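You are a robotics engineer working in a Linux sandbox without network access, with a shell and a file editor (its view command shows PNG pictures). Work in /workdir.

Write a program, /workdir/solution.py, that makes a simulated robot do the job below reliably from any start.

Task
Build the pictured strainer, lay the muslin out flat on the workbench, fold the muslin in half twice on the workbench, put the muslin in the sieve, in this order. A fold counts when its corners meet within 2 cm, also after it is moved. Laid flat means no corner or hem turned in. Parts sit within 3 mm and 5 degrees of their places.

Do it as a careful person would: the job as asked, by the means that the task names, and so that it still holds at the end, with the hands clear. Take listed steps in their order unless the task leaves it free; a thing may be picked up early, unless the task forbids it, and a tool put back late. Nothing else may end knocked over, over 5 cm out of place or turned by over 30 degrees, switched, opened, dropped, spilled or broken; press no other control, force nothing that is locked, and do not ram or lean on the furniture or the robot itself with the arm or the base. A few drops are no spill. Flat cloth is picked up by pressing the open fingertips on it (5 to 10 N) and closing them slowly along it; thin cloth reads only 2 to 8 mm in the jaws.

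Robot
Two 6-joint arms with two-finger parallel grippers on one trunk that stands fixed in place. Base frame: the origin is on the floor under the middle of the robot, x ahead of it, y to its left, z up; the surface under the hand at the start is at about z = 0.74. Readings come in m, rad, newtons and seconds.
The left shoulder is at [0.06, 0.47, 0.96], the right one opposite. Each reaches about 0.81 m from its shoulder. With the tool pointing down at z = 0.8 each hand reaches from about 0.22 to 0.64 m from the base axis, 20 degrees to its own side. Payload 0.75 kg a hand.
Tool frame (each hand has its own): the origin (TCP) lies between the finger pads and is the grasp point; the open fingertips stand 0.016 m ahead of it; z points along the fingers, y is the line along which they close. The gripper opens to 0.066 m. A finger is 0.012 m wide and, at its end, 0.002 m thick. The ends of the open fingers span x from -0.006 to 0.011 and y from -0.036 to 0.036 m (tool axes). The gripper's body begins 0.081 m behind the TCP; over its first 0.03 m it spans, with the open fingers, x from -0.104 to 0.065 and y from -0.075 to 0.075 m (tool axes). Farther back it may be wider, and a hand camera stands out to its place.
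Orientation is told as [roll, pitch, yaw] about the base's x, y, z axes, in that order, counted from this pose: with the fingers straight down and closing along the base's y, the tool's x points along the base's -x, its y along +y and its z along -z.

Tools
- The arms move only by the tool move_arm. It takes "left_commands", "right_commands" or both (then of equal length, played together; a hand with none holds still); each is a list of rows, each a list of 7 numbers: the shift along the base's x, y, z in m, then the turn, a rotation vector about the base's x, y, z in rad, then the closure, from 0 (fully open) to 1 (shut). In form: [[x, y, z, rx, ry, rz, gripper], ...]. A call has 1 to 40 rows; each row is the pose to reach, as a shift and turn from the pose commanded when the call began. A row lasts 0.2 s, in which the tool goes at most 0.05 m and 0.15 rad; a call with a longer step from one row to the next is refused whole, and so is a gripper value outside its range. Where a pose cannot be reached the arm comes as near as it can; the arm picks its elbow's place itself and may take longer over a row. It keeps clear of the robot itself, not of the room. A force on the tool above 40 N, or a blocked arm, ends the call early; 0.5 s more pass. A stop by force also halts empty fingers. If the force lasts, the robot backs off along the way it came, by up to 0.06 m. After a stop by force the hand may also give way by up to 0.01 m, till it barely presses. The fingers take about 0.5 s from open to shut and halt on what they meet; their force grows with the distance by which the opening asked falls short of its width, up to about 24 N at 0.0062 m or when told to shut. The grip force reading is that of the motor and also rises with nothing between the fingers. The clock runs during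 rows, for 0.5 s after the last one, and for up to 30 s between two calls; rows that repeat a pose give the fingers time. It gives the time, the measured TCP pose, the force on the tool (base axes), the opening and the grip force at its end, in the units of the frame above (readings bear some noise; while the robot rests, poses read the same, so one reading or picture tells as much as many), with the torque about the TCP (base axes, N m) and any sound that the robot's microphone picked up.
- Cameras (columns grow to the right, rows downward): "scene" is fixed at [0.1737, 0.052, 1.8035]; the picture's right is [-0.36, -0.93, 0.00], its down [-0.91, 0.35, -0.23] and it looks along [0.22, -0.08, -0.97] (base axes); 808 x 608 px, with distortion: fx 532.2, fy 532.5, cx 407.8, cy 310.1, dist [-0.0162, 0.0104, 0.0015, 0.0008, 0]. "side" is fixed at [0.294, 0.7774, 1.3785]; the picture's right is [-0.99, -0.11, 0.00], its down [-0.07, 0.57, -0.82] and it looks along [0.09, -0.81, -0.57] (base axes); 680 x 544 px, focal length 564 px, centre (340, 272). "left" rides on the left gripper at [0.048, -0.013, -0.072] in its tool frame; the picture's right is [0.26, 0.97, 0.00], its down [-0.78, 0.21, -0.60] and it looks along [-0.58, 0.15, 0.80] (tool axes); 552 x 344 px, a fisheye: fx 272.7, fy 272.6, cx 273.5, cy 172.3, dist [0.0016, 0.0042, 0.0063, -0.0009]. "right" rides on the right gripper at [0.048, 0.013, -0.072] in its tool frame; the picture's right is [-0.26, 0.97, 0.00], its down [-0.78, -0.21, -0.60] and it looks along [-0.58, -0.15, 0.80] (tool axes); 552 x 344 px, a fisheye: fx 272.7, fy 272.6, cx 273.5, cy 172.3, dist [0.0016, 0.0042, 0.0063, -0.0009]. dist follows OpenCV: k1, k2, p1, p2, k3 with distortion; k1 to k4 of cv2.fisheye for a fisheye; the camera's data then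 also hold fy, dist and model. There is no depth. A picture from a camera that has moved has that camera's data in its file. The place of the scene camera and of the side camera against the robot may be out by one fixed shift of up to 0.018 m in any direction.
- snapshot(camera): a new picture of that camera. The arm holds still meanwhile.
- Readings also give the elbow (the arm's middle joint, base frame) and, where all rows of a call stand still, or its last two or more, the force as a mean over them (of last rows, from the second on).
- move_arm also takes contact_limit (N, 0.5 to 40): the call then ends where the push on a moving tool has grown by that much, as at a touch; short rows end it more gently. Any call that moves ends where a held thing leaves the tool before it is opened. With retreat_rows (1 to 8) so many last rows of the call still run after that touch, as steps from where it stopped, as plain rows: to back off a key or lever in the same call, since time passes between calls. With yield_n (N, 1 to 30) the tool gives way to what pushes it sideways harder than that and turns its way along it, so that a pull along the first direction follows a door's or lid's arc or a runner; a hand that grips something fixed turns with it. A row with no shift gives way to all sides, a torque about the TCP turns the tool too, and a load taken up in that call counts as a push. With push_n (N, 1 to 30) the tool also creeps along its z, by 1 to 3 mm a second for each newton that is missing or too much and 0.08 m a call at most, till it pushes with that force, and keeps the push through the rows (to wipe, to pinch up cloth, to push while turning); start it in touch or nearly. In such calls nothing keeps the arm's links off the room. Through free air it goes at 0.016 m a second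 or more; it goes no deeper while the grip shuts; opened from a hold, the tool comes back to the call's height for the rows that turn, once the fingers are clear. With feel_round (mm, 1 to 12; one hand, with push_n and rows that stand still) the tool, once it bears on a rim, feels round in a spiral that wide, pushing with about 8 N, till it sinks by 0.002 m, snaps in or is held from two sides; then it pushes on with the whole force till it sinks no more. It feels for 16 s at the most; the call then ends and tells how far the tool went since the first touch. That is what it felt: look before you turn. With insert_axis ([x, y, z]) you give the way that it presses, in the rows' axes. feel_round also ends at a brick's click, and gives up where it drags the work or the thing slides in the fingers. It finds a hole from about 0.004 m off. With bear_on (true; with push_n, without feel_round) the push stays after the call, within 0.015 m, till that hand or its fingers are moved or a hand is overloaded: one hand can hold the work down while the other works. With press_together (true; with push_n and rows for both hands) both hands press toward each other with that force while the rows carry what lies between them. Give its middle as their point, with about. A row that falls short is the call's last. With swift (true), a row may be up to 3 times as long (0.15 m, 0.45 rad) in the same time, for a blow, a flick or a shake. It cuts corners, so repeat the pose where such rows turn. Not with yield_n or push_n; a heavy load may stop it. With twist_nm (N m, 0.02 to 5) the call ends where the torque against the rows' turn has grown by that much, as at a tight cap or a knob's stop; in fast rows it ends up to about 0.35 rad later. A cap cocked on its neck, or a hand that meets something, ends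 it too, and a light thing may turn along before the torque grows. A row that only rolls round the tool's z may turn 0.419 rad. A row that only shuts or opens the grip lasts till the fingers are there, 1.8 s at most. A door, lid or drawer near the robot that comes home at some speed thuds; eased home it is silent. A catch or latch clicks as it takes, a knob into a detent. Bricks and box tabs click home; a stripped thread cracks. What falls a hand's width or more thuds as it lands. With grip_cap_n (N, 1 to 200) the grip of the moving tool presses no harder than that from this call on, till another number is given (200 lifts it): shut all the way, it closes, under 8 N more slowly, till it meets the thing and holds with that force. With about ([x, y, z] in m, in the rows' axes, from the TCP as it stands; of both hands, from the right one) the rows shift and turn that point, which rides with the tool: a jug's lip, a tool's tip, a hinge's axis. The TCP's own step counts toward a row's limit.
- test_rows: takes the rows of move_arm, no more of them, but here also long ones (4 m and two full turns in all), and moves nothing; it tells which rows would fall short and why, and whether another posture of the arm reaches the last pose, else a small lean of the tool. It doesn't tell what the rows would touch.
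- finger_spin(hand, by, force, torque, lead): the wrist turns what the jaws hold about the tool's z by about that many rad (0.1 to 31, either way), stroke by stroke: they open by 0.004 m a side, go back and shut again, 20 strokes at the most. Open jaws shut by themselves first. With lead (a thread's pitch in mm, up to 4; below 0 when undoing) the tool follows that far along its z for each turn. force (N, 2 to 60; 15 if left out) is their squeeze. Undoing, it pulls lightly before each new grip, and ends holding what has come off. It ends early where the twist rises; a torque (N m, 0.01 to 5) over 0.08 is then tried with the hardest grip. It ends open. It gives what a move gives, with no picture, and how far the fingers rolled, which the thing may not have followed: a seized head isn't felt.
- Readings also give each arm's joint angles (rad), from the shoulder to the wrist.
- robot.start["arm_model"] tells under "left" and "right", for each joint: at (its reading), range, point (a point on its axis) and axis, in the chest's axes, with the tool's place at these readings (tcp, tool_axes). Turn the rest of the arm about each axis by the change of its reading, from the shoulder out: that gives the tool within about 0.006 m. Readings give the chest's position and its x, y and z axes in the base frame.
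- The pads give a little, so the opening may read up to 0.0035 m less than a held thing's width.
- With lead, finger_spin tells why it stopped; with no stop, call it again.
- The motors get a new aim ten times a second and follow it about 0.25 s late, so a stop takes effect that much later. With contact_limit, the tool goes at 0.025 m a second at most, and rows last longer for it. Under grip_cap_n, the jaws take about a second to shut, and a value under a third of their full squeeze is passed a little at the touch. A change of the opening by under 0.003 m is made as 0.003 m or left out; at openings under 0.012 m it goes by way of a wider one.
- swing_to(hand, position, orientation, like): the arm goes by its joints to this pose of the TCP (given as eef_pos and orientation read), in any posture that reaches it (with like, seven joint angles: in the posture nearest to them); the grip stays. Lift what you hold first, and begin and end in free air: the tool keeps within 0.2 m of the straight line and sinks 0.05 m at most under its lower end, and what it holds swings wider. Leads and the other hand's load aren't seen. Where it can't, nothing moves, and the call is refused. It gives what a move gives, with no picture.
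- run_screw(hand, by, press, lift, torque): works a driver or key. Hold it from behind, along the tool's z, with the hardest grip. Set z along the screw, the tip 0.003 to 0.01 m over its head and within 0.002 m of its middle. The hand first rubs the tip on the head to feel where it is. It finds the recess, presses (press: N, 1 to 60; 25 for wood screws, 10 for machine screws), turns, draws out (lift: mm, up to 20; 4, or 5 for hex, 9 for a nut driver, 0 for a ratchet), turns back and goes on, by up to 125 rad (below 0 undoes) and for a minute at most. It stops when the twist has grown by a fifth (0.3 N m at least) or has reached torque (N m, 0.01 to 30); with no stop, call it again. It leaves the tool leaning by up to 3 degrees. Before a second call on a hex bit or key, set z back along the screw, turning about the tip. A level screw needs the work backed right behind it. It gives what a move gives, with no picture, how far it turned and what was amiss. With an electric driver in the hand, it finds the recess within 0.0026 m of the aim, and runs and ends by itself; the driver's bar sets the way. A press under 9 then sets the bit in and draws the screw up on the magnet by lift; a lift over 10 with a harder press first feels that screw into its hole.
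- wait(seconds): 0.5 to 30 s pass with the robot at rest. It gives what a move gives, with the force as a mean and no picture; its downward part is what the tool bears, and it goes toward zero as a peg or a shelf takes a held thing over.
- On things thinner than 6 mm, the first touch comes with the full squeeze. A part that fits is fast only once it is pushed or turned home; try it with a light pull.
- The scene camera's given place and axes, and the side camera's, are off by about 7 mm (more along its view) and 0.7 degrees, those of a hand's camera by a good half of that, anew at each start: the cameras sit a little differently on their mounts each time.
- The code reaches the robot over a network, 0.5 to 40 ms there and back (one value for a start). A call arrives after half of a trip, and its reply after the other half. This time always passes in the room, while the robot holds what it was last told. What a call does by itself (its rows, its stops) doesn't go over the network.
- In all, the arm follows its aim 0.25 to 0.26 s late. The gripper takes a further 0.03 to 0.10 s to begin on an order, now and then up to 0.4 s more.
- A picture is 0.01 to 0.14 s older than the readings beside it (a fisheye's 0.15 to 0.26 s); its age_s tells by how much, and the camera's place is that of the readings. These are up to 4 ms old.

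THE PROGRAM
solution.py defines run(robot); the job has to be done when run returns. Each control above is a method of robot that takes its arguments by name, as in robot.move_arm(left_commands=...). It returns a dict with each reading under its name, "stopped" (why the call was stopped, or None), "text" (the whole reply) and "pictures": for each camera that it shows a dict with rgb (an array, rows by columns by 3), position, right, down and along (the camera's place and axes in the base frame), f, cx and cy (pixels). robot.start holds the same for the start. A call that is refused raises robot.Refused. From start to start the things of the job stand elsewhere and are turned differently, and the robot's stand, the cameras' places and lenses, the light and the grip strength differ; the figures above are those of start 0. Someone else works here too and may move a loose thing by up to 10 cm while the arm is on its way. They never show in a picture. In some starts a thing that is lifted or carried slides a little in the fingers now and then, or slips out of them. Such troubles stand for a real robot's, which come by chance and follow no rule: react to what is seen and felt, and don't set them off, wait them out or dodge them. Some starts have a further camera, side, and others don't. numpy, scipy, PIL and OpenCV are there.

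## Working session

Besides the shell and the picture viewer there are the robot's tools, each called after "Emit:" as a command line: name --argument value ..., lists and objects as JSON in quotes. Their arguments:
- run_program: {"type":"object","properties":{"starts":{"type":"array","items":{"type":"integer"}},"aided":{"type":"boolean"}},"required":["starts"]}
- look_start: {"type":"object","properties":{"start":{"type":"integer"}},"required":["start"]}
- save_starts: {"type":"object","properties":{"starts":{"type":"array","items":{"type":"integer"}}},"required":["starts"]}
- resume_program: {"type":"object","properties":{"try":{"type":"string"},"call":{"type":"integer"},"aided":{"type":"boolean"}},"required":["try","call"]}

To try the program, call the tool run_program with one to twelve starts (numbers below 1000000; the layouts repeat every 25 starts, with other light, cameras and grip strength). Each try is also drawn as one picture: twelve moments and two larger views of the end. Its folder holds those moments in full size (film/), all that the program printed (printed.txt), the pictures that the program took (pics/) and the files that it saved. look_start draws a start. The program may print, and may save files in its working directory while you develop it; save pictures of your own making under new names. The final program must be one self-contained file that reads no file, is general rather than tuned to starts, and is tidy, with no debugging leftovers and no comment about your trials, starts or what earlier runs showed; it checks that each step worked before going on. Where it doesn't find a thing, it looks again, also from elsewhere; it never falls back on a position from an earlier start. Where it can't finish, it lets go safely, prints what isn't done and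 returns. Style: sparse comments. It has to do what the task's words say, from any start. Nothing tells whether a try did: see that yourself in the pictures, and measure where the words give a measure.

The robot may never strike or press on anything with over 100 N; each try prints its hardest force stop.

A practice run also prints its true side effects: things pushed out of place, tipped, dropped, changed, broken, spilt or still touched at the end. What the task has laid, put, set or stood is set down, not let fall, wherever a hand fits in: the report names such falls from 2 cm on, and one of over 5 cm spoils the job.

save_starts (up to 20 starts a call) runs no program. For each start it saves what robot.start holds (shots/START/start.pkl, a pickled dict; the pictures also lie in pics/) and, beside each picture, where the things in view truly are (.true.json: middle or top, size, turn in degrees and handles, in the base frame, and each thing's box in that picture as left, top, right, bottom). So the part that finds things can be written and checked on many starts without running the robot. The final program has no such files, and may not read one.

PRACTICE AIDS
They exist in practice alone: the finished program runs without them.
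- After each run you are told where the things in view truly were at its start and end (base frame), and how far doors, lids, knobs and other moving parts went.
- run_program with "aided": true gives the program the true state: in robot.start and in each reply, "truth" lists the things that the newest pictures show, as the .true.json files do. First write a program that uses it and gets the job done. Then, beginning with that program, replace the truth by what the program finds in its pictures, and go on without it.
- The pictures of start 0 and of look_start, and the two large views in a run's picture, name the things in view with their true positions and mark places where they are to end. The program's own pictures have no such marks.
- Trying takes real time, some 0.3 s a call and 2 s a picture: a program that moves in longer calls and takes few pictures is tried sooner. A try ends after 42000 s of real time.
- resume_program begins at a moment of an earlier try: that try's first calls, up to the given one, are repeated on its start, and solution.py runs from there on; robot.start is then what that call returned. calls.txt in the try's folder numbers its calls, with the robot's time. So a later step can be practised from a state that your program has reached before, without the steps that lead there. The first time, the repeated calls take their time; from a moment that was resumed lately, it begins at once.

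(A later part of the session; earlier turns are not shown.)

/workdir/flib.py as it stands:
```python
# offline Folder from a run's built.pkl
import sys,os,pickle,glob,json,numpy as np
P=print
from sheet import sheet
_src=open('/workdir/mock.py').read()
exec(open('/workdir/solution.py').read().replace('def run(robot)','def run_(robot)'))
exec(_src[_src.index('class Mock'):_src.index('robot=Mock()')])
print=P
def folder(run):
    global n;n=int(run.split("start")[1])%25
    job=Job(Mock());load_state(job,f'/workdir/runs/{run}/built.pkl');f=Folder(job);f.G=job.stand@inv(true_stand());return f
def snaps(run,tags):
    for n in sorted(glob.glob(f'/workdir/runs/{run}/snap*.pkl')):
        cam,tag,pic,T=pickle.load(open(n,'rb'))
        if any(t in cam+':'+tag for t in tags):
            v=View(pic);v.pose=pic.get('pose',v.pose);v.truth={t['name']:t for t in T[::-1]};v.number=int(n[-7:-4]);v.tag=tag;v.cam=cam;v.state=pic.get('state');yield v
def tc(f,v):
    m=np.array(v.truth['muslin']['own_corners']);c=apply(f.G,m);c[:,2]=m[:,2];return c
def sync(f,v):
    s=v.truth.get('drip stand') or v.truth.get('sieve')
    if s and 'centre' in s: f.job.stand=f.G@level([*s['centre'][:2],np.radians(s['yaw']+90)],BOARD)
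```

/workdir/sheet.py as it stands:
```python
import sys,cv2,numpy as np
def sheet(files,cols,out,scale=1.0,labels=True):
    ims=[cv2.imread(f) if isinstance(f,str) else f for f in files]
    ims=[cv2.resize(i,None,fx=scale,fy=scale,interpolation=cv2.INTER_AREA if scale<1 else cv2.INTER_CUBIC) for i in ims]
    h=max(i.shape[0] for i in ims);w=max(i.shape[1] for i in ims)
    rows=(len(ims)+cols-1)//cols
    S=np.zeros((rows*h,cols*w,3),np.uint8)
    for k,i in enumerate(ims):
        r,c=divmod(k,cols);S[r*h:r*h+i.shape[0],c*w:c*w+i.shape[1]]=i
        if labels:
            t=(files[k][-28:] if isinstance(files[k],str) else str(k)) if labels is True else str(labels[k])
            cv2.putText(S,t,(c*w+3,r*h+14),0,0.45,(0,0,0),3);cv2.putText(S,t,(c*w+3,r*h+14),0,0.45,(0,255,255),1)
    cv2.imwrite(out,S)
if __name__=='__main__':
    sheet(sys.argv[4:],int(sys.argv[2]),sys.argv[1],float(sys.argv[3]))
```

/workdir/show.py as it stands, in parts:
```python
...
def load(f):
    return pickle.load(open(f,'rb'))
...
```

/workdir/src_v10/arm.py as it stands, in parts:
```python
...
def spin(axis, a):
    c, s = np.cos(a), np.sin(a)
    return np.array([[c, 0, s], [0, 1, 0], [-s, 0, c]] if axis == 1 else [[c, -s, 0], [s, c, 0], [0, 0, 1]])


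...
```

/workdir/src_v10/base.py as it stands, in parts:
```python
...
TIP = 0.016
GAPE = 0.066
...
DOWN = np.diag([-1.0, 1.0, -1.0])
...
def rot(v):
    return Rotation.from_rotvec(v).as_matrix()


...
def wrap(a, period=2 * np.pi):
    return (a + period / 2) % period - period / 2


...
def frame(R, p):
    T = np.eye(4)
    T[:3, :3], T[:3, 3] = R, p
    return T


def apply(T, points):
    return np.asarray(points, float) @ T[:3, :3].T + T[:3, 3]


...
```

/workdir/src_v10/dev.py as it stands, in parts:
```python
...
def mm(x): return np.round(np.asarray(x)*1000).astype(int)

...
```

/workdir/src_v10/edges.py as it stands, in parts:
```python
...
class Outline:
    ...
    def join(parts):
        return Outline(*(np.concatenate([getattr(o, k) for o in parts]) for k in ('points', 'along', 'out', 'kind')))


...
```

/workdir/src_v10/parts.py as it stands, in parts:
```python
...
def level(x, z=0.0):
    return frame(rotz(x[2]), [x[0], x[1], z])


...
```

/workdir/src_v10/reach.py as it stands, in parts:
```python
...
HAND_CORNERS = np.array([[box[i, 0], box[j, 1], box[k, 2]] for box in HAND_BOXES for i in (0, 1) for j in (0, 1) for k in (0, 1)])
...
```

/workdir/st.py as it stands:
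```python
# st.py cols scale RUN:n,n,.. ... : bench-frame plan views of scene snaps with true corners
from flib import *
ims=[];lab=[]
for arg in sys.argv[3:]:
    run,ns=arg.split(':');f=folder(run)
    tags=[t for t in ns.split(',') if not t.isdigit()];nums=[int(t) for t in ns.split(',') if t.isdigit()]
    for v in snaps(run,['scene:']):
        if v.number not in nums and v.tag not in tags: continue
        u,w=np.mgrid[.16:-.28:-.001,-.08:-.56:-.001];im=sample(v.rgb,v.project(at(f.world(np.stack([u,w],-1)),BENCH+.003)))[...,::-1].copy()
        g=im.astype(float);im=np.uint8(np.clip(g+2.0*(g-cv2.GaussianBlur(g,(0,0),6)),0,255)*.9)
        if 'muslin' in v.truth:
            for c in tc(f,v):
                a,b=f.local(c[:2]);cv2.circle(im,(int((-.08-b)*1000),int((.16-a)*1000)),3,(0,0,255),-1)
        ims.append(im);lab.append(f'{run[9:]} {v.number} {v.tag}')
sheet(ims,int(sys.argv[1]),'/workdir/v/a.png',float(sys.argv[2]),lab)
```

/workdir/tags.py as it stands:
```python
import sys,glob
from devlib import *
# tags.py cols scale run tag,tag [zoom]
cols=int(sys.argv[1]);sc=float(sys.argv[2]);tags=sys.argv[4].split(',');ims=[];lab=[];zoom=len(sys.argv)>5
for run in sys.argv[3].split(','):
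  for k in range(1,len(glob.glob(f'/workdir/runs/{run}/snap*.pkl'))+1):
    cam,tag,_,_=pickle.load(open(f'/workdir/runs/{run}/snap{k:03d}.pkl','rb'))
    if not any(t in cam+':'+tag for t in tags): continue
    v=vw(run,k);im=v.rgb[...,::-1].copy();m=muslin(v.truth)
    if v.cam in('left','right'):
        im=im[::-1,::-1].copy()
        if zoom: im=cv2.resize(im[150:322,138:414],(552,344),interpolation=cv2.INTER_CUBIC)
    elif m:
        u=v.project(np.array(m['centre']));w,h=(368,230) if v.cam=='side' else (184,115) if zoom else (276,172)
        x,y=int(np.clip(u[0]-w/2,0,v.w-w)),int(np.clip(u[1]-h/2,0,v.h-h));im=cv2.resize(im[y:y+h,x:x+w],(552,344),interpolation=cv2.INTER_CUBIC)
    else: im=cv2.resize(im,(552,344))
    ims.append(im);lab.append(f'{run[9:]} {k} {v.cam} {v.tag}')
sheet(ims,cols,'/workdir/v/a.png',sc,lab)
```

View /workdir/v/a.png

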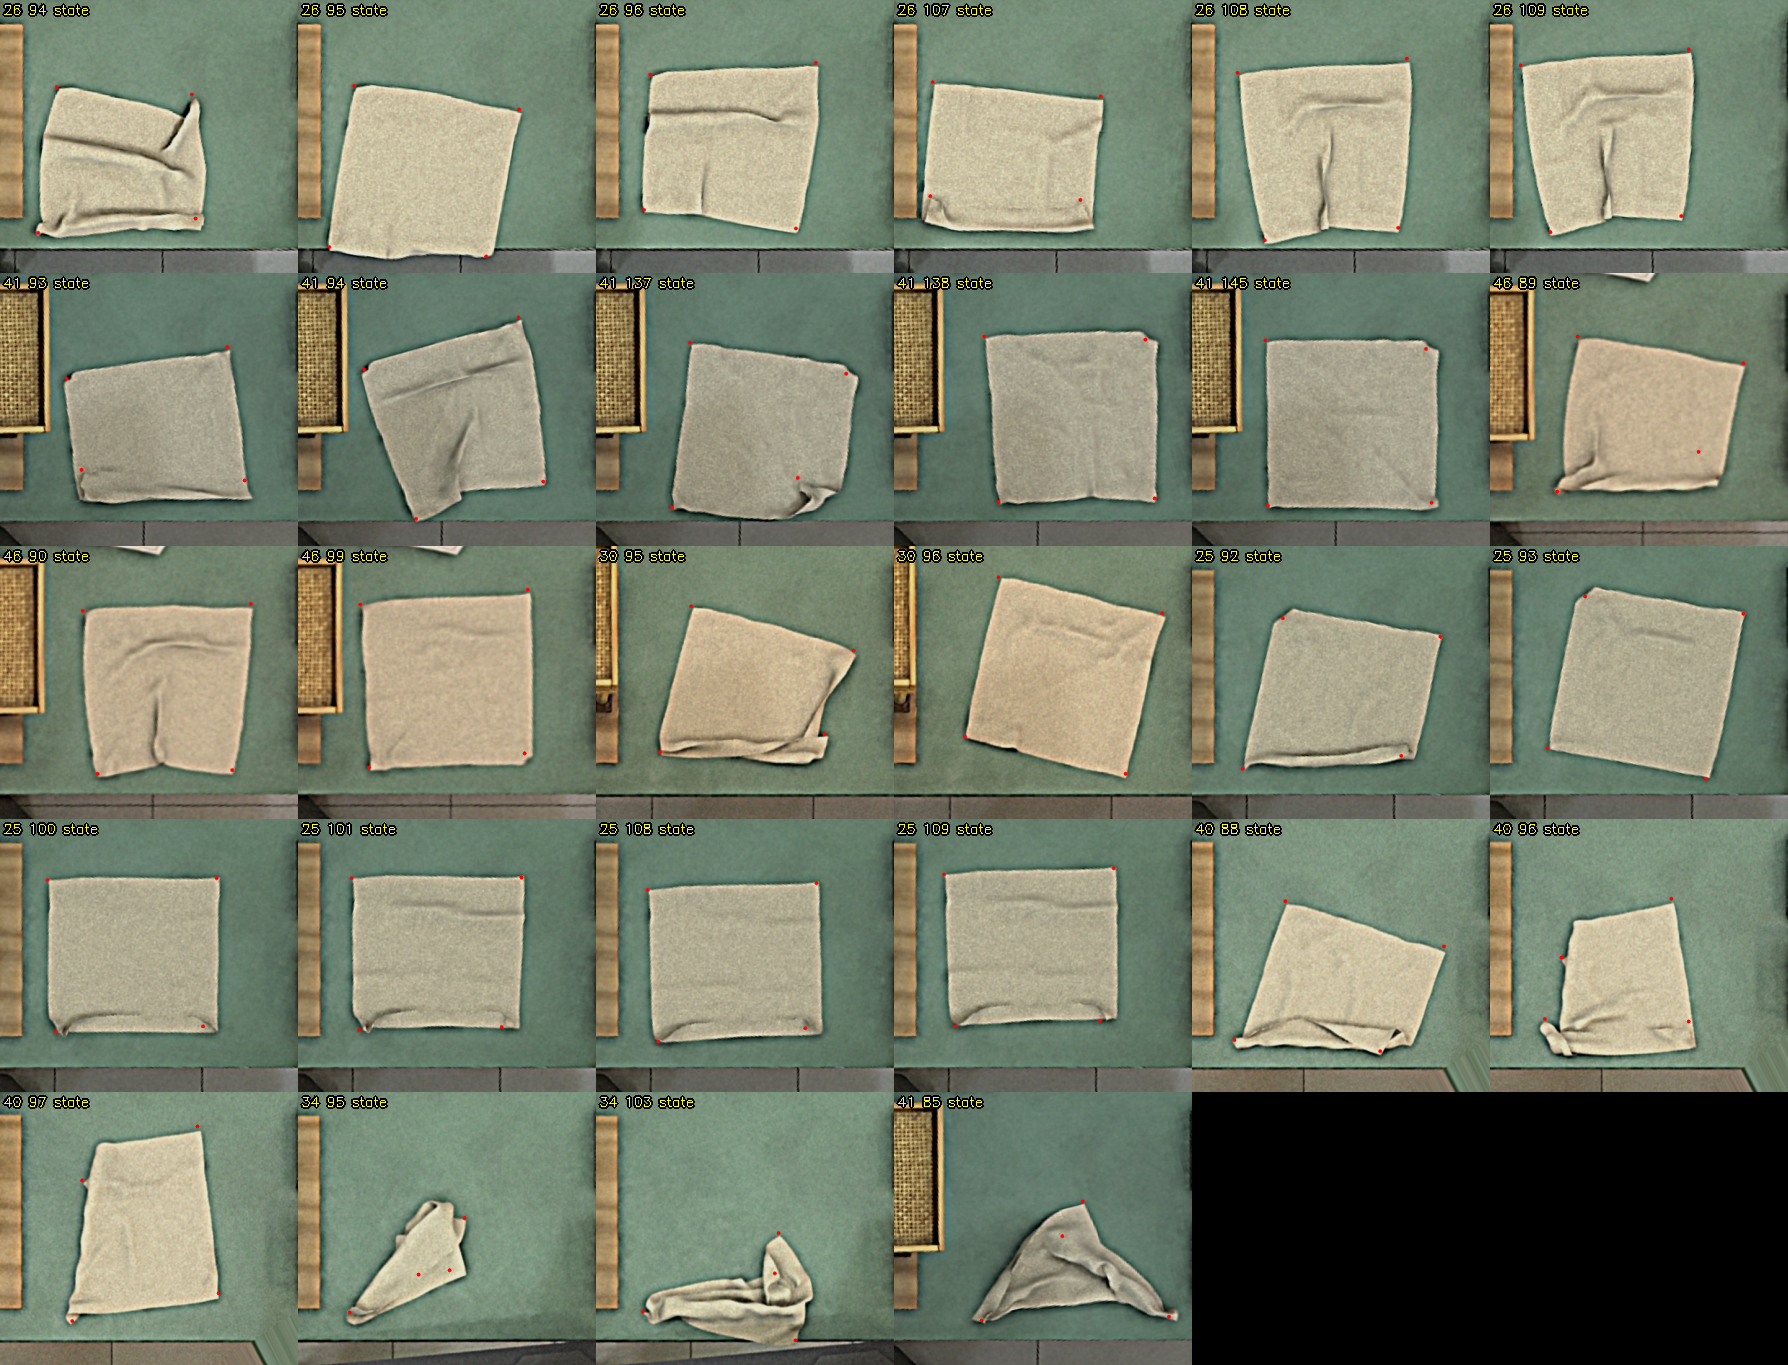

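```bash
cd /workdir; for s in 25 40 41; do echo == $s; grep -B4 "^  SLIP" runs/058_start$s/log.txt | cut -c1-120; done; grep -h STOP runs/058_start*/log.txt | awk '{print $3,$4,$5,$6,$7,$8,$9,$10}' | sed -E 's/[0-9.]+//g' | sort | uniq -c | sort -rn | head -20; grep -h "stretch" runs/058_start*/log.txt | tr '\n' ';' | sed 's/  stretch//g; s/, /,/g' | cut -c1-1500; cat runs/058_start40/printed.txt | head -20
```

```text
== 25
  pinch H0 l0.0 t20 s-45 r1.3 t19 s5 # 144
  pinch H1 l1.3 t14 s-51 # 146
  stretch [1, 2, 6, 16] 251
  hang [217 244] f 5 8
  SLIP
state 605 0.83 51/32z7 45/29z14 4/26z1 31/32z8 at [-17  15] # 149
  relay A
  pinch H0 l2.0 t23 s-5 r2.0 t28 s5 # 153
   STOP 625.4 stretch<lay<flatten<_run_cod in row 3 (right hand): the held thing left t
  SLIP
== 40
   STOP 414.6 stroke<pinch<take<take_edge< in row 2 (left hand): the held thing left th
  pinch H0 l0.0 t13 s-20 r1.5 t18 s5 # 115
  pinch H1 l2.1 t18 s-20 # 117
   STOP 432.2 stretch<lay<spread<flatten<_ in row 3 (left hand): the held thing left th
  SLIP
--
  spread 1
  slide 2 [-15  15] 0 miss [2 0]
  pinch H0 l3.0 t14 s-5 r2.1 t15 s5 # 147
   STOP 618.2 stretch<lay<spread<flatten<_ in row 2 (right hand): the held thing left t
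  SLIP
== 41
  slide 2 [40 41] 0 miss [1 2]
state 314 0.77 53/48z1 76/51z3 17/5z3 5/13z14 at [ 3 15] # 96
  relay A
  pinch H0 l2.2 t24 s-5 r1.2 t9 s5 # 100
  SLIP
      5 stroke<pinch<take<take_edge< in row  (left hand): the held
      4 stroke<pinch<take<take_edge< in row  (right hand): the held
      3 stroke<pinch<take<take_edge< in row  (left hand): the force
      3 stroke<pinch<take<spread<fla in row  (right hand): the held
      1 stretch<lay<spread<flatten<_ in row  (right hand): the held
      1 stretch<lay<spread<flatten<_ in row  (left hand): the held
      1 stretch<lay<flatten<_run_cod in row  (right hand): the held
      1 lead<lay<spread<flatten<_run in row  (left hand): the force
 [0,0,1,7] 262; [1,9] 236; [0,5,11] 254; [5,14] 228; [0,0,0,1,0,1] 330; [7] 198; [1,2,6,16] 251;   STOP 625.4 stretch<lay<flatten<_run_cod in row 3 (right hand): the held thing left t;   SHORT 84.5 park<legs<_run_code<_run_mod right row 1: the arm is stretched; s; [1,6] 247; [7] 237; [1,1,0,2,2,2] 345; [6,15] 228; [11] 229; [10] 204; [1,4,11] 236; [3,6] 239; [-1,0,7] 242; [0,1,-1,1,0,0,0,0] 354;   SHORT 290.4 lead<lay<spread<flatten<_run left row 1: the arm is stretched; s; [3,7] 227; [0,1,0,0,1,4,8] 336; [0,0,3,8] 259;   SHORT 493.1 lead<lay<spread<flatten<_run left row 1: the arm is stretched; s; [1,2,2,5,9] 295; [4,10] 216; [-1,4,14] 250; [1,3,11] 254; [-1,-1,4,11] 252; [3,3,13] 257; [1,-1,2,2,7] 285; [2,11] 236; [0,0,0,-1,-1,1,2] 346;   STOP 432.2 stretch<lay<spread<flatten<_ in row 3 (left hand): the held thing left th; [2,4,1,0,0,1,9] 260; [0,-1,0,0,1,1,3] 348;   STOP 618.2 stretch<lay<spread<flatten<_ in row 2 (right hand): the held thing left t;   SHORT 624.6 put_down<flatten<_run_code<_ left row 5: the arm is stretched; s; [2,1,1,0] 288; [3,11] 236; [3,11] 238; [1,7] 223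; [-1,6,8] 257; [7] 213; [0,9] 242; [-1,0,1,1] 290; [5,11] 215; [0,3,12] 256; [0,2,7] 242; [2,6] 234; [19] 159; [12] 192; [4,1,9] 242; [2,5,15] 248; [4,9] 235;
```

```bash
cd /workdir; a=""; for s in 25 26 34 35 38 40 41 43 46 47 27 30; do n=$(grep -m1 "^state" runs/058_start$s/log.txt | awk '{print $NF}'); a="$a 058_start$s:$n,$((n+2))"; done; python3 st.py 8 .47 $a
```

```text
(no output)
```

View /workdir/v/a.png

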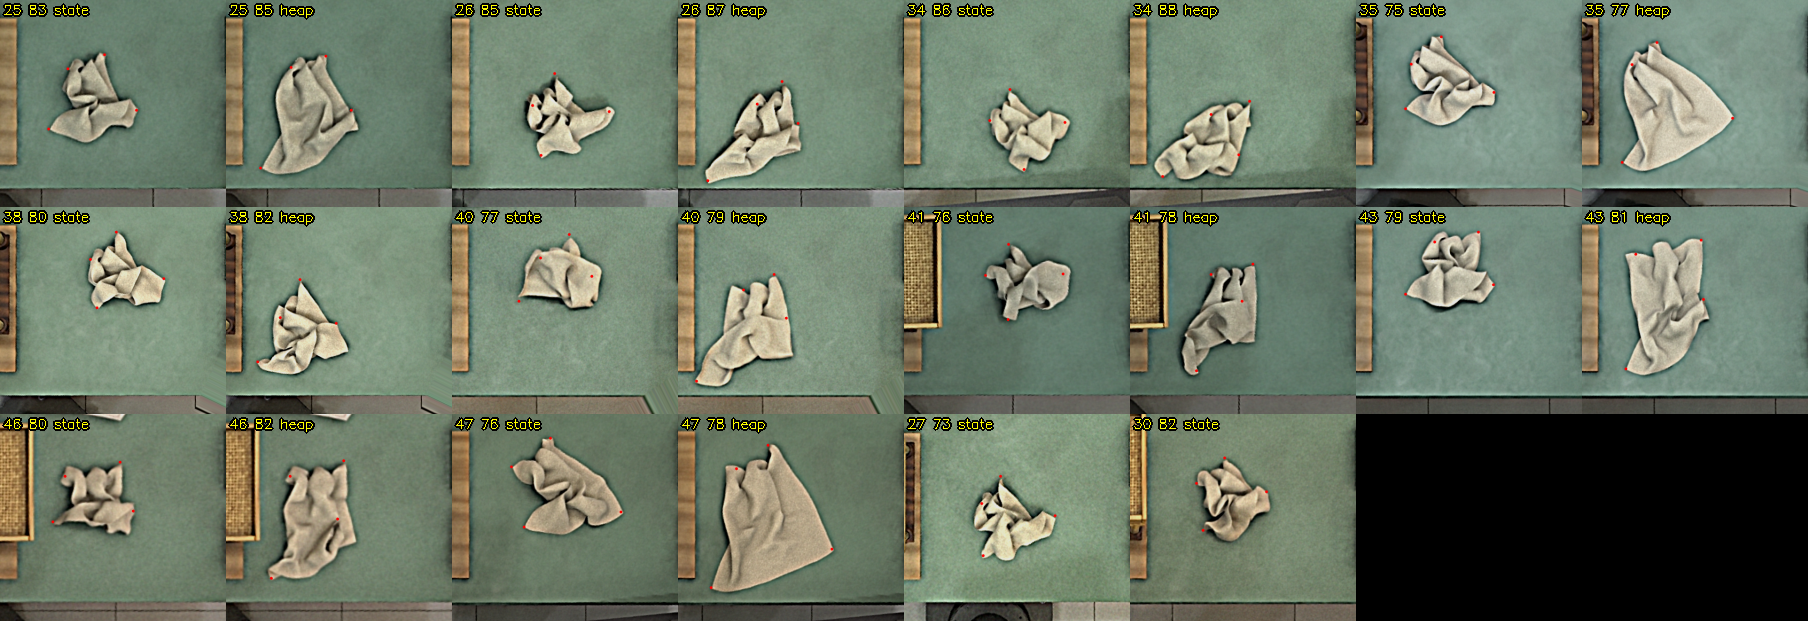

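```bash
cd /workdir; grep -h -B1 -A2 "wipe" runs/04[6-8]*/log.txt | grep -v "^--" | sed -E 's/ +/ /g' | cut -c1-110 | head -70; grep -n -A16 "def wipe" src_v7/fold.py
```

```text
(no output)
```

```bash
cd /workdir; grep -n "def " src_v7/fold.py | tr '\n' ' ' | cut -c1-2500; echo; grep -l -E "wipe|smooth|sweep" runs/*/log.txt | tr '\n' ' '
```

```text
10:    def __init__(self, outer, inner, lower, force=7.0, share=0.0): 23:    def __init__(self, arm, T, p, e, normal): 29:    def face(self, normal): 32:    def attitude(self, way=None): 45:    def __init__(self, job): 56:    def world(self, uw): 59:    def local(self, xy): 62:    def strainer(self): 68:    def obstacles(self): 73:    def choose_home(self): 84:    def follow_strainer(self): 91:    def make_room(self): 105:    def silhouette(self, view, height): 111:    def see(self, tag='', height=0.003): 122:    def close_up(self, arm, xy, tag='above'): 128:    def wish(self, arm, xy, height, yaw=None, lean=0.25, **options): 133:    def facing(self, arm, xy): 136:    def visit(self, poses, height=0.07, **options): 146:    def withdraw(self, *arms): 154:    def aim(self, T, corner, depth): 159:    def grasps(self, corners, how): 160:        def work(T, corner): 172:    def can_pinch(self, corners, how=AT_HEM[0]): 178:    def stroke(self, grasps, how, gaps, lift): 187:    def pinch(self, corners, how, box): 201:    def holds(self, arm): 204:    def take(self, corners, ways, box=None): 213:    def release(self, *arms): 220:    def smooth(self, corners): 226:    def slide(self, places, gap=0.055): 231:        def way(T, steps): 243:    def lead(self, tracks, way=None, step=0.035, **options): 250:    def draw(self, starts, along, track, way=None, step=0.03): 254:    def hoist(self, places): 259:    def put_down(self): 275:    def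 pair(self, first, second, hand): 279:    def take_edge(self, corners, box=None, ways=AT_HEM): 284:    def lay(self, span): 293:    def drape(self, places): 300:    def drape_places(self, box, k): 304:    def spread(self, turn): 321:    def iron(self, box): 328:    def edge_from_home(self, patch, box, hand): 334:    def flatten(self, spreads=0): 372:    def land(self, box, spots, along, height, track=((0.04, 0.036), (0.012, 0.01), (0, 0))): 383:    def first_fold(self, corners, box): 409:    def inspect(self, corners): 416:    def second_fold(self, patch): 435:    def take_stack(self, arm, corner, box=None): 452:    def jut(self, patch): 469:    def scoop_stance(self, p): 485:    def scoop(self, box): 492:        def pose(out, up, opening=gap): 510:    def carry(self): 

runs/022_start16/log.txt runs/022_start21/log.txt runs/022_start24/log.txt runs/022_start4/log.txt runs/022_start8/log.txt runs/031_start0/log.txt runs/031_start1/log.txt runs/031_start14/log.txt runs/031_start2/log.txt runs/031_start20/log.txt runs/031_start4/log.txt runs/031_start5/log.txt runs/031_start7/log.txt runs/046_start1/log.txt runs/046_start10/log.txt runs/046_start2/log.txt runs/048_start10/log.txt runs/048_start3/log.txt runs/048_start7/log.txt runs/048_start9/log.txt 
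```

```bash
cd /workdir; sed -n 220,225p src_v7/fold.py; grep -h -B1 -A1 "smooth" <(cat runs/04[6-8]*/log.txt | grep -v "STOP\|SHORT") | grep -v "^--" | sed -E 's/ +/ /g' | cut -c1-90 | head -60
```

```text
    def smooth(self, corners):
        """Pins the cloth near each corner with one finger and wipes the corner outward with the other."""
        grasps = self.grasps(corners, WIPE)
        self.visit({arm: shifted(T, 0.04 * UP) for arm, (T, e) in grasps.items()}, grip=0.6)
        self.stroke(grasps, WIPE, np.linspace(0.012, WIPE.gap, 9), 0.04)

state 465 0.94 8/16z2 0/3z1 43/40z1 7/4z16 at [-20 -3] # 129
 smooth l
state 478 0.94 8/17z1 0/3z1 42/39z1 7/3z16 at [-20 -2] # 130
state 505 0.93 22/24z1 0/5z6 18/26z0 19/14z19 at [-17 1] # 136
 smooth l
 smooth r
 smooth r
FAIL Failure('the muslin does not lie flat') [('run', 2369), ('flatten', 2067)]
state 284 0.95 14/9z4 10/6z3 0/10z1 10/25z16 at [-8 6] # 101
 smooth l
 smooth r
 smooth r
state 331 0.97 11/7z4 2/4z1 0/11z1 1/15z16 at [-10 8] # 103
RAW1 362 L [4 0] R [10 9] z [1 6 3 4] # 118
 smooth l r
FOLD1 384 L [0 0] R [9 6] z [1 6 2 2] # 123
state 258 0.94 13/7z12 14/8z6 0/8z1 3/5z10 at [6 9] # 90
 smooth l
 smooth r
state 289 0.95 0/3z10 10/8z5 0/7z1 4/6z10 at [ 7 10] # 91
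RAW1 321 L [28 11] R [-5 12] z [ 1 13 20 1] # 106
 smooth l r
FOLD1 338 L [30 10] R [-6 11] z [ 1 17 12 1] # 111
RAW1 314 L [3 4] R [-17 19] z [ 1 3 11 4] # 108
 smooth r
FOLD1 337 L [3 4] R [-16 18] z [ 1 3 10 1] # 113
RAW1 486 L [-2 -2] R [-3 15] z [ 1 6 11 2] # 163
 smooth r
FOLD1 508 L [-2 -2] R [-6 9] z [1 6 6 2] # 168
state 786 0.94 3/9z2 11/8z8 0/12z3 1/12z14 at [ 5 -7] # 242
 smooth r
state 800 0.94 4/10z2 9/6z9 0/12z3 1/13z14 at [ 6 -6] # 244
RAW1 825 L [ 1 -9] R [ 8 12] z [1 2 2 1] # 258
 smooth r
FOLD1 848 L [ 1 -9] R [11 9] z [1 2 2 1] # 263
state 391 0.96 3/7z1 4/3z1 0/6z1 13/23z1 at [ 4 13] # 108
 smooth r
state 410 0.96 3/7z1 3/3z1 0/5z1 12/22z1 at [ 5 13] # 109
RAW1 436 L [-2 0] R [3 4] z [12 15 3 1] # 123
 smooth l r
FOLD1 459 L [-4 -1] R [3 2] z [11 13 2 1] # 128
state 300 0.95 9/8z10 10/15z1 0/2z1 6/10z10 at [ -5 -25] # 94
 smooth l
 smooth r
state 323 0.94 10/7z8 4/13z1 0/1z1 8/12z10 at [ -2 -23] # 95
RAW1 358 L [ 2 -21] R [1 7] z [ 1 14 7 1] # 111
 smooth l r
FOLD1 377 L [ -4 -11] R [0 7] z [ 1 14 6 1] # 116
state 425 0.92 11/8z1 8/9z1 0/2z3 10/19z1 at [ 7 -5] # 120
 smooth l
 smooth r
state 456 0.93 12/7z1 8/10z1 0/3z3 9/18z1 at [ 7 -5] # 121
state 966 0.93 11/15z13 0/1z1 20/25z7 0/6z1 at [ 29 -14] # 227
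 smooth r
state 978 0.94 10/15z13 0/1z1 16/17z7 0/6z1 at [ 28 -14] # 228
```

```bash
cd /workdir
cat > t54.py <<'E'
from flib import *
F=np.array([[x * (0.0065 + 0.42 * back), y * (0.002 + 0.28 * back), -back] for x in (-1, 1) for y in (0, 1) for back in np.arange(0, 0.06, 0.002)])
xs=[]
for n in range(25):
    T={t['name']:t for t in json.load(open(f'/workdir/shots/{n}/pics/000_scene.true.json'))['things']};S=T['drip stand'];a=wrap(np.radians(S['yaw']),np.pi/2)
    xs.append(apply(level([*S['centre'][:2],a]),[-.239,-.16,0])[0])
P(np.sort(mm(xs)))
for edge in (.225,.24,.26,.28,.31):
  out=[]
  for s in (.6,.7,.8,.9,1.0,1.1):
    best=None
    for yaw in np.arange(-.2,.81,.05):
      for roll in np.arange(-.3,.6,.025):
        R=spin(2,yaw)@spin(1,roll)@rot([-s,0,0])@DOWN
        slope=abs(R[1,1]/R[2,1]);dip=min(GAPE*abs(R[2,1])-.019,.008+.02*slope)
        f=F@R.T;o=f[f[:,2]<dip,0].max()+.002
        B=np.vstack([apply(frame(R,np.array([edge-u,0,h])-R@[0,g/2,TIP]),HAND_CORNERS[16:]) for u,h,g in((o+.003,-dip,GAPE),(0.003,.004,0))])
        if np.maximum(B[:,0]-.147,B[:,2]-.15).min()>0 and np.maximum(B[:,2]-.012,edge-.005-B[:,0]).min()>0:
            c=o+.01*abs(roll)
            if best is None or c<best[0]: best=c,f'{s}: y{yaw:.2f} r{roll:.2f} o{mm(o)} d{mm(dip)} b{mm((dip-.008)/slope)}'
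    out.append(best[1] if best else '-')
  P(edge,' | '.join(out))
E
python3 t54.py
```

```text
[223 239 239 241 242 248 249 249 251 251 252 253 258 259 261 261 261 266 266 270 274 279 291 296 311]
0.225 0.6: y0.45 r0.30 o16 d17 b7 | - | - | - | - | -
0.24 0.6: y0.50 r0.15 o12 d18 b8 | 0.7: y0.45 r0.18 o15 d23 b15 | 0.8: y0.45 r0.28 o17 d24 b20 | - | - | -
0.26 0.6: y0.60 r-0.02 o8 d18 b8 | 0.7: y0.60 r0.03 o7 d24 b16 | 0.8: y0.60 r0.13 o8 d23 b20 | 0.9: y0.35 r0.10 o15 d22 b20 | 1.0: y0.30 r0.13 o17 d20 b20 | -
0.28 0.6: y0.80 r0.00 o7 d18 b10 | 0.7: y0.80 r0.00 o7 d24 b19 | 0.8: y0.80 r0.05 o7 d21 b20 | 0.9: y0.45 r0.05 o10 d22 b20 | 1.0: y0.40 r0.05 o11 d19 b20 | 1.1: y0.35 r0.00 o11 d18 b20
0.31 0.6: y0.80 r0.00 o7 d18 b10 | 0.7: y0.80 r0.00 o7 d24 b19 | 0.8: y0.80 r0.05 o7 d21 b20 | 0.9: y0.55 r0.00 o8 d22 b20 | 1.0: y0.55 r0.00 o8 d19 b20 | 1.1: y0.50 r0.00 o8 d17 b20
```

```bash
cd /workdir; cat ed.py; cat mock3_stages.py; cat m3.sh; sed -n '/class Mock/,/robot=Mock/p' mock.py; grep -n "def legs" -A32 src/build.py; grep -n "def sieve" -A30 src/build.py
```

```text
class Ed:
    def __init__(s,name): s.name='/workdir/src/'+name;s.t=open(s.name).read()
    def __enter__(s): return s
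    def __exit__(s,e,*a):
        if not e: open(s.name,'w').write(s.t)
    def sub(s,a,b):
        assert s.t.count(a)==1,(s.t.count(a),a);s.t=s.t.replace(a,b)
    def span(s,a,b,new):
        i=s.t.index(a);j=s.t.index(b,i) if b else len(s.t);s.t=s.t[:i]+new+s.t[j:]
true_corners=lambda f:np.zeros((4,3));side=lambda *a:0
DEV['wipe']=1
ALL=os.environ.get('ALL')
for hand in (1,-1) if ALL else ():
    stage(f'lay{hand}',lambda:(f.take_edge(f.edge_from_home(flat_,box,hand)),f.lay(),f.put_down()))
stage('iron',lambda:(f.iron(box),f.slide([f.home+[.12,-.08],f.home+[.015,-.015]],.013)))
tri=poly(f,[[0,0],[.13,.04],[.26,0],[.13,.19]]);f.see=lambda *a:tri
for t in (-1,1,0) if ALL else (): stage(f'spread{t}',lambda:(f.spread(t,TOP_LAYER),f.put_down()))
def allows(arm,poses):
    return all(tip_of(T)[0]+T[0,1]*.03>.238-.1*max(0,T[2,0]) for T in poses[1:3])
job.rig.allows=allows;f.see_brink=lambda w:(np.array([f.BRINK,w]),.022);print=lambda *a:P(*a,end='') if 'stance' in a[0] else 0
flat_.align=lambda b,*a:b;flat_.flaws=lambda *a:np.zeros(4);first=f.leftward-f.ahead
def att(tag):
    def show(f,*a):
        if os.environ.get('ATT'): P(' '+tag,*[np.round([yaw_and_tilt(x.pose)[0],*yaw_and_tilt(x.pose)[1]],1) for x in f.rig.arms],end='')
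    return show
if ALL: stage('f1',lambda:f.first_fold(f.edge_from_home(flat_,box,1),box))
dev_hang=att('hang');dev_held=att('held');dev_pinch=att('pinch')
stage('f2',lambda:f.second_fold(rect(f,SIDE,SIDE/2),rect(f,SIDE,SIDE/2).quad(first)))
dev_hang=dev_held=dev_pinch=lambda *a:0
stage('carry',lambda:(f.scoop(rect(f,SIDE/2,SIDE/2).quad(first)),f.carry(),f.withdraw()))
#!/bin/bash
cd /workdir; timeout 550 python3 mock3.py $(seq 0 12) > /tmp/a.txt 2>&1 & timeout 550 python3 mock3.py $(seq 13 24) > /tmp/b.txt 2>&1; wait; cat /tmp/a.txt /tmp/b.txt | tr -s ' ' | cut -c1-${W:-250}
class Mock:
    class Refused(Exception): pass
    def __init__(s):
        s.start=pickle.load(open(f'/workdir/shots/{n%25}/start.pkl','rb'));s.r={k:v for k,v in s.start.items() if k!='pictures'};s.arms={a:Arm(a,s.start) for a in('left','right')};s.T={a:x.told for a,x in s.arms.items()};s.k=0;s.r['clock']=0
    def put(s,a,T,g=None):
        s.T[a]=T;A=s.arms[a];q=A.ik(shifted(T,T[:3,:3]@PAD),A.q);q=q-A.sag(q)-A.bias;A.q=q;M=A.fk(q);M=shifted(M,-M[:3,:3]@PAD)
        s.r[a+'_eef_pos']=M[:3,3];s.r[a+'_orientation']=Rotation.from_matrix(M[:3,:3]@DOWN).as_euler('xyz');s.r[a+'_joint angles']=np.insert(q*[-A.side,1,1,-A.side,1,-A.side],2,0)
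        if g is not None: s.r[a+'_width']=max((1-g)*GAPE,.0017)
    def move_arm(s,**k):
        for a in s.arms:
            rows=k.get(a+'_commands')
            if rows:
                R=np.array(rows);assert len(R)<=40 and norm(np.diff(np.vstack([np.zeros(3),R[:,:3]]),axis=0)).max()<(.1501 if k.get('swift') else .0501) and R[:,6].max()<=1 and R[:,6].min()>=0
                s.put(a,frame(rot(R[-1,3:6])@s.T[a][:3,:3],s.T[a][:3,3]+R[-1,:3]),R[-1,6]);m=len(R)
        s.r['clock']+=.2*m+.5;return dict(s.r,stopped=None,text='')
    def swing_to(s,hand,position,orientation,like):
        s.put(hand,frame(Rotation.from_euler('xyz',orientation).as_matrix()@DOWN,position));return dict(s.r,stopped=None,text='')
    def wait(s,seconds): return dict(s.r,stopped=None,text='')
    def snapshot(s,camera):
        if camera=='side': raise s.Refused()
        if camera!='scene': return dict(pictures={camera:s.start['pictures'][camera]})
        x=snaps[min(s.k,len(snaps)-1)];s.k+=1
        return dict(pictures={camera:x[2]},truth=x[3])
robot=Mock();job=Job(robot);load_state(job,f'/workdir/states/{n}.pkl');job.park()
251:    def legs(self):
252-        missed = []
253-        while len(self.planted) < 4:
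254-            corner = CORNERS[len(self.planted)]
255-            arm, place, lean, yaw = self.plan_leg(corner)
256-            self.job.park(self.rig.other(arm))
257-            held = self.take_leg(arm, self.slot(place), yaw, lean)
258-            if held is not None or missed.count(place) > 1:
259-                self.racked.remove(place)
260-            if held is not None and self.plant_leg(arm, held, corner, lean):
261-                self.planted.append(corner)
262-            else:
263-                missed.append(place)
264-                self.clear_off(arm)
265-                self.job.relocate()
266-
267-    def see_sieve(self, view, T, grid, sigma, hidden):
268-        return settle_on(view, sieve_outline(apply(inv(T), view.eye)), T, sigma, grid, hidden, (6, 4, 3, 2))
269-
270-    def sieve_grips(self, sieve):
271-        """Ways to carry the sieve by a wall: cost, arm, its pose in the sieve, and the sieve's quarter turns on the legs."""
272-        seat = shifted(self.job.stand, (SEAT - BOARD) * UP)
273-        legs = np.array([self.socket(c)[:2] for c in self.planted])
274-        for arm in self.rig.arms:
275-            for wall in range(4):
276-                for yaw in (0, np.pi):
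277-                    local = quarter(wall) @ frame(rotz(yaw), [0, SIEVE - SIEVE_WALL / 2, SIEVE_TALL - 0.003])
278-                    for k in range(4):
279-                        ends = [sieve @ local, seat @ quarter(k) @ local]
280-                        twist = [abs(wrap(heading(T[:, 0]) - arm.bearing(T[:3, 3]))) for T in ends]
281-                        if max(twist) < 1.4 and norm(legs - ends[0][:2, 3]).min() > 0.11:
282-                            for lean in np.arange(0, 0.8, 0.06):
283-                                hand = leaning(np.zeros(3), 0, lean)
33:def sieve_hull(T):
34-    return apply(T, np.vstack([square(SIEVE, z, STEP).points for z in (0, SIEVE_TALL)]))
35-
36-
37-class Builder:
38-    def __init__(self, job):
39-        self.job, self.rig = job, job.rig
40-        self.planted, self.racked = [], list(RACK)
41-
42-    def slot(self, place):
43-        return apply(self.job.board, [*place, 0])
44-
45-    def socket(self, corner):
46-        return apply(self.job.stand, [corner[0] * SOCKET, corner[1] * SOCKET, SOCKET_FLOOR])
47-
48-    def behind_legs(self, view, hidden):
49-        for corner in self.planted:
50-            cover(view, leg_hull(frame(np.eye(3), self.socket(corner))), hidden)
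51-        return hidden
52-
53-    def see_held_leg(self, view, arm, held):
54-        """The leg's pose in the hand, where it may have slid or pivoted about the closing line."""
55-        across = unit(np.cross([0, 1, 0], held[:3, 2]))
56-        leg = arm.pose @ frame(np.column_stack([across, np.cross(held[:3, 2], across), held[:3, 2]]), held[:3, 3])
57-        fits = []
58-        for shift, slide, pivot in ((0.002, 0.007, 0.04), (0.007, 0.025, 0.3)):
59-            fits.append(fit_leg(view, leg, inv(held)[2, 3], (shift, 0.002), slide, (0.04, pivot)))
60-            if fits[0][1] > 0.8:
61-                break
62-        leg, seen = fits[0] if fits[-1][1] < fits[0][1] + 0.1 else fits[-1]
63-        return inv(arm.pose) @ leg, seen
--
270:    def sieve_grips(self, sieve):
271-        """Ways to carry the sieve by a wall: cost, arm, its pose in the sieve, and the sieve's quarter turns on the legs."""
272-        seat = shifted(self.job.stand, (SEAT - BOARD) * UP)
273-        legs = np.array([self.socket(c)[:2] for c in self.planted])
274-        for arm in self.rig.arms:
275-            for wall in range(4):
276-                for yaw in (0, np.pi):
277-                    local = quarter(wall) @ frame(rotz(yaw), [0, SIEVE - SIEVE_WALL / 2, SIEVE_TALL - 0.003])
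278-                    for k in range(4):
279-                        ends = [sieve @ local, seat @ quarter(k) @ local]
280-                        twist = [abs(wrap(heading(T[:, 0]) - arm.bearing(T[:3, 3]))) for T in ends]
281-                        if max(twist) < 1.4 and norm(legs - ends[0][:2, 3]).min() > 0.11:
282-                            for lean in np.arange(0, 0.8, 0.06):
283-                                hand = leaning(np.zeros(3), 0, lean)
284-                                cost = 0.5 * strain_at(arm, ends[0] @ hand, 0.15) + strain_at(arm, ends[1] @ hand, 0.05)
285-                                yield cost + 0.6 * lean + 0.1 * sum(twist) + 0.3 * apart(*ends)[1], arm, local @ hand, k
286-
287-    def watch(self, arms, sieve, span):
288-        """Poses of the sieve and the stand from the scene camera and some hands' cameras together."""
289-        views = [self.rig.look(arm) for arm in arms] + [self.rig.look()]
290-        masks = [fingers(view) for view in views]
291-        grid = [(span, 0.002)] * 3 + [(4 * span, 0.015)] * 2 + [FIXED]
292-        sieve, _ = self.see_sieve(views[0], sieve, grid, [0.005] * 3 + [0.03] * 3, masks[0])
293-        stand, sights = self.job.stand, []
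294-        for k, (view, mask) in enumerate(zip(views, masks)):
295-            def eye(x, k=k, view=view):
296-                return inv(view.pose @ nudge(x[9 + 6 * k:15 + 6 * k]))
297-
298-            def base(x, eye=eye):
299-                return eye(x) @ stand @ level(x[6:9])
300-
--
398:    def sieve(self):
399-        for _ in range(8):
400-            self.job.relocate()
401-            hold = self.take_sieve()
402-            if hold and self.mount_sieve(*hold):
403-                self.job.park()
404-                trace_build('  end', dev_sieve(self, self.rig.look()), [dev_leg(self, None, c)[1:] for c in CORNERS])
405-                return
406-        raise Failure('the sieve is not on the legs')
```

```bash
cd /workdir; python3 - <<'E'
from flib import *
f=folder('058_start46');last=None
for v in snaps('058_start46',[':']):
    s=v.truth.get('sieve')
    if v.number>130 and s and 'centre' in s:
        now=(tuple(mm(s['centre'])),round(s['yaw']))
        if now!=last: P(v.number,v.cam,v.tag,now)
        last=now
E
tail -32 runs/058_start46/log.txt | cut -c1-120;  python3 tags.py 5 .6 058_start46 scene:state,scene:hang 2>&1 | tail -1; python3 - <<'E'
import cv2
im=cv2.imread('/workdir/v/a.png');print(im.shape);cv2.imwrite('/workdir/v/a.png',im[206:])
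E
```

```text
131 right land ((np.int64(461), np.int64(111), np.int64(883)), -177)
158 scene state ((np.int64(460), np.int64(73), np.int64(883)), 165)
170 scene hang ((np.int64(460), np.int64(72), np.int64(883)), 165)
  land [0 0]
  land [ 0 -1]
  land [ 0 -1]
  land [ 0 -2]
HELD2 422 [14 -6] [10  1] [ 31 -41] [ -41 -166] z [10 12 19  3] gap 175 175 # 132
FOLD2 426 [14 -6] [11  1] [ 33 -20] [ -41 -166] z [10 13 23  3] gap 175 175 # 134
  folded [77 22  7  4] [ 0 31  0  0] [5 3 3 3]
SLIP folded
state 427 0.35 # 136
  spread 0
  pinch T0 r2.4 t117 s0 # 139
state 454 0.25 # 140
  spread -1
  pinch T0 l2.4 t80 s-12 r2.1 t49 s-5 # 145
  stretch [19] 159
  hang [151 229] f -3 14
state 489 0.34 # 149
  spread -1
  pinch T0 l3.0 t85 s68 r2.1 t24 s-5 # 155
   SHORT 510.4 lead<hoist<lay<spread<flatte left row 19: joint 6 at its end (1 
  stretch [12] 192
  hang [141 232] f 7 7
   STOP 521.9 lead<lay<spread<flatten<_run in row 16 (left hand): the force on the tool
state 544 0.27 # 159
  spread 0
  pinch T0 r2.4 t51 s-0 # 163
state 572 0.25 # 164
  spread 1
  pinch H0 l10.2 t87 s-5 r1.8 t57 s5 # 169
  stretch [4, 1, 9] 242
  hang [201 201] f 13 4
FAIL Failure('time') [('run', 2453), ('flatten', 2120), ('dev_state', 2395)]
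(824, 1655, 3)
```

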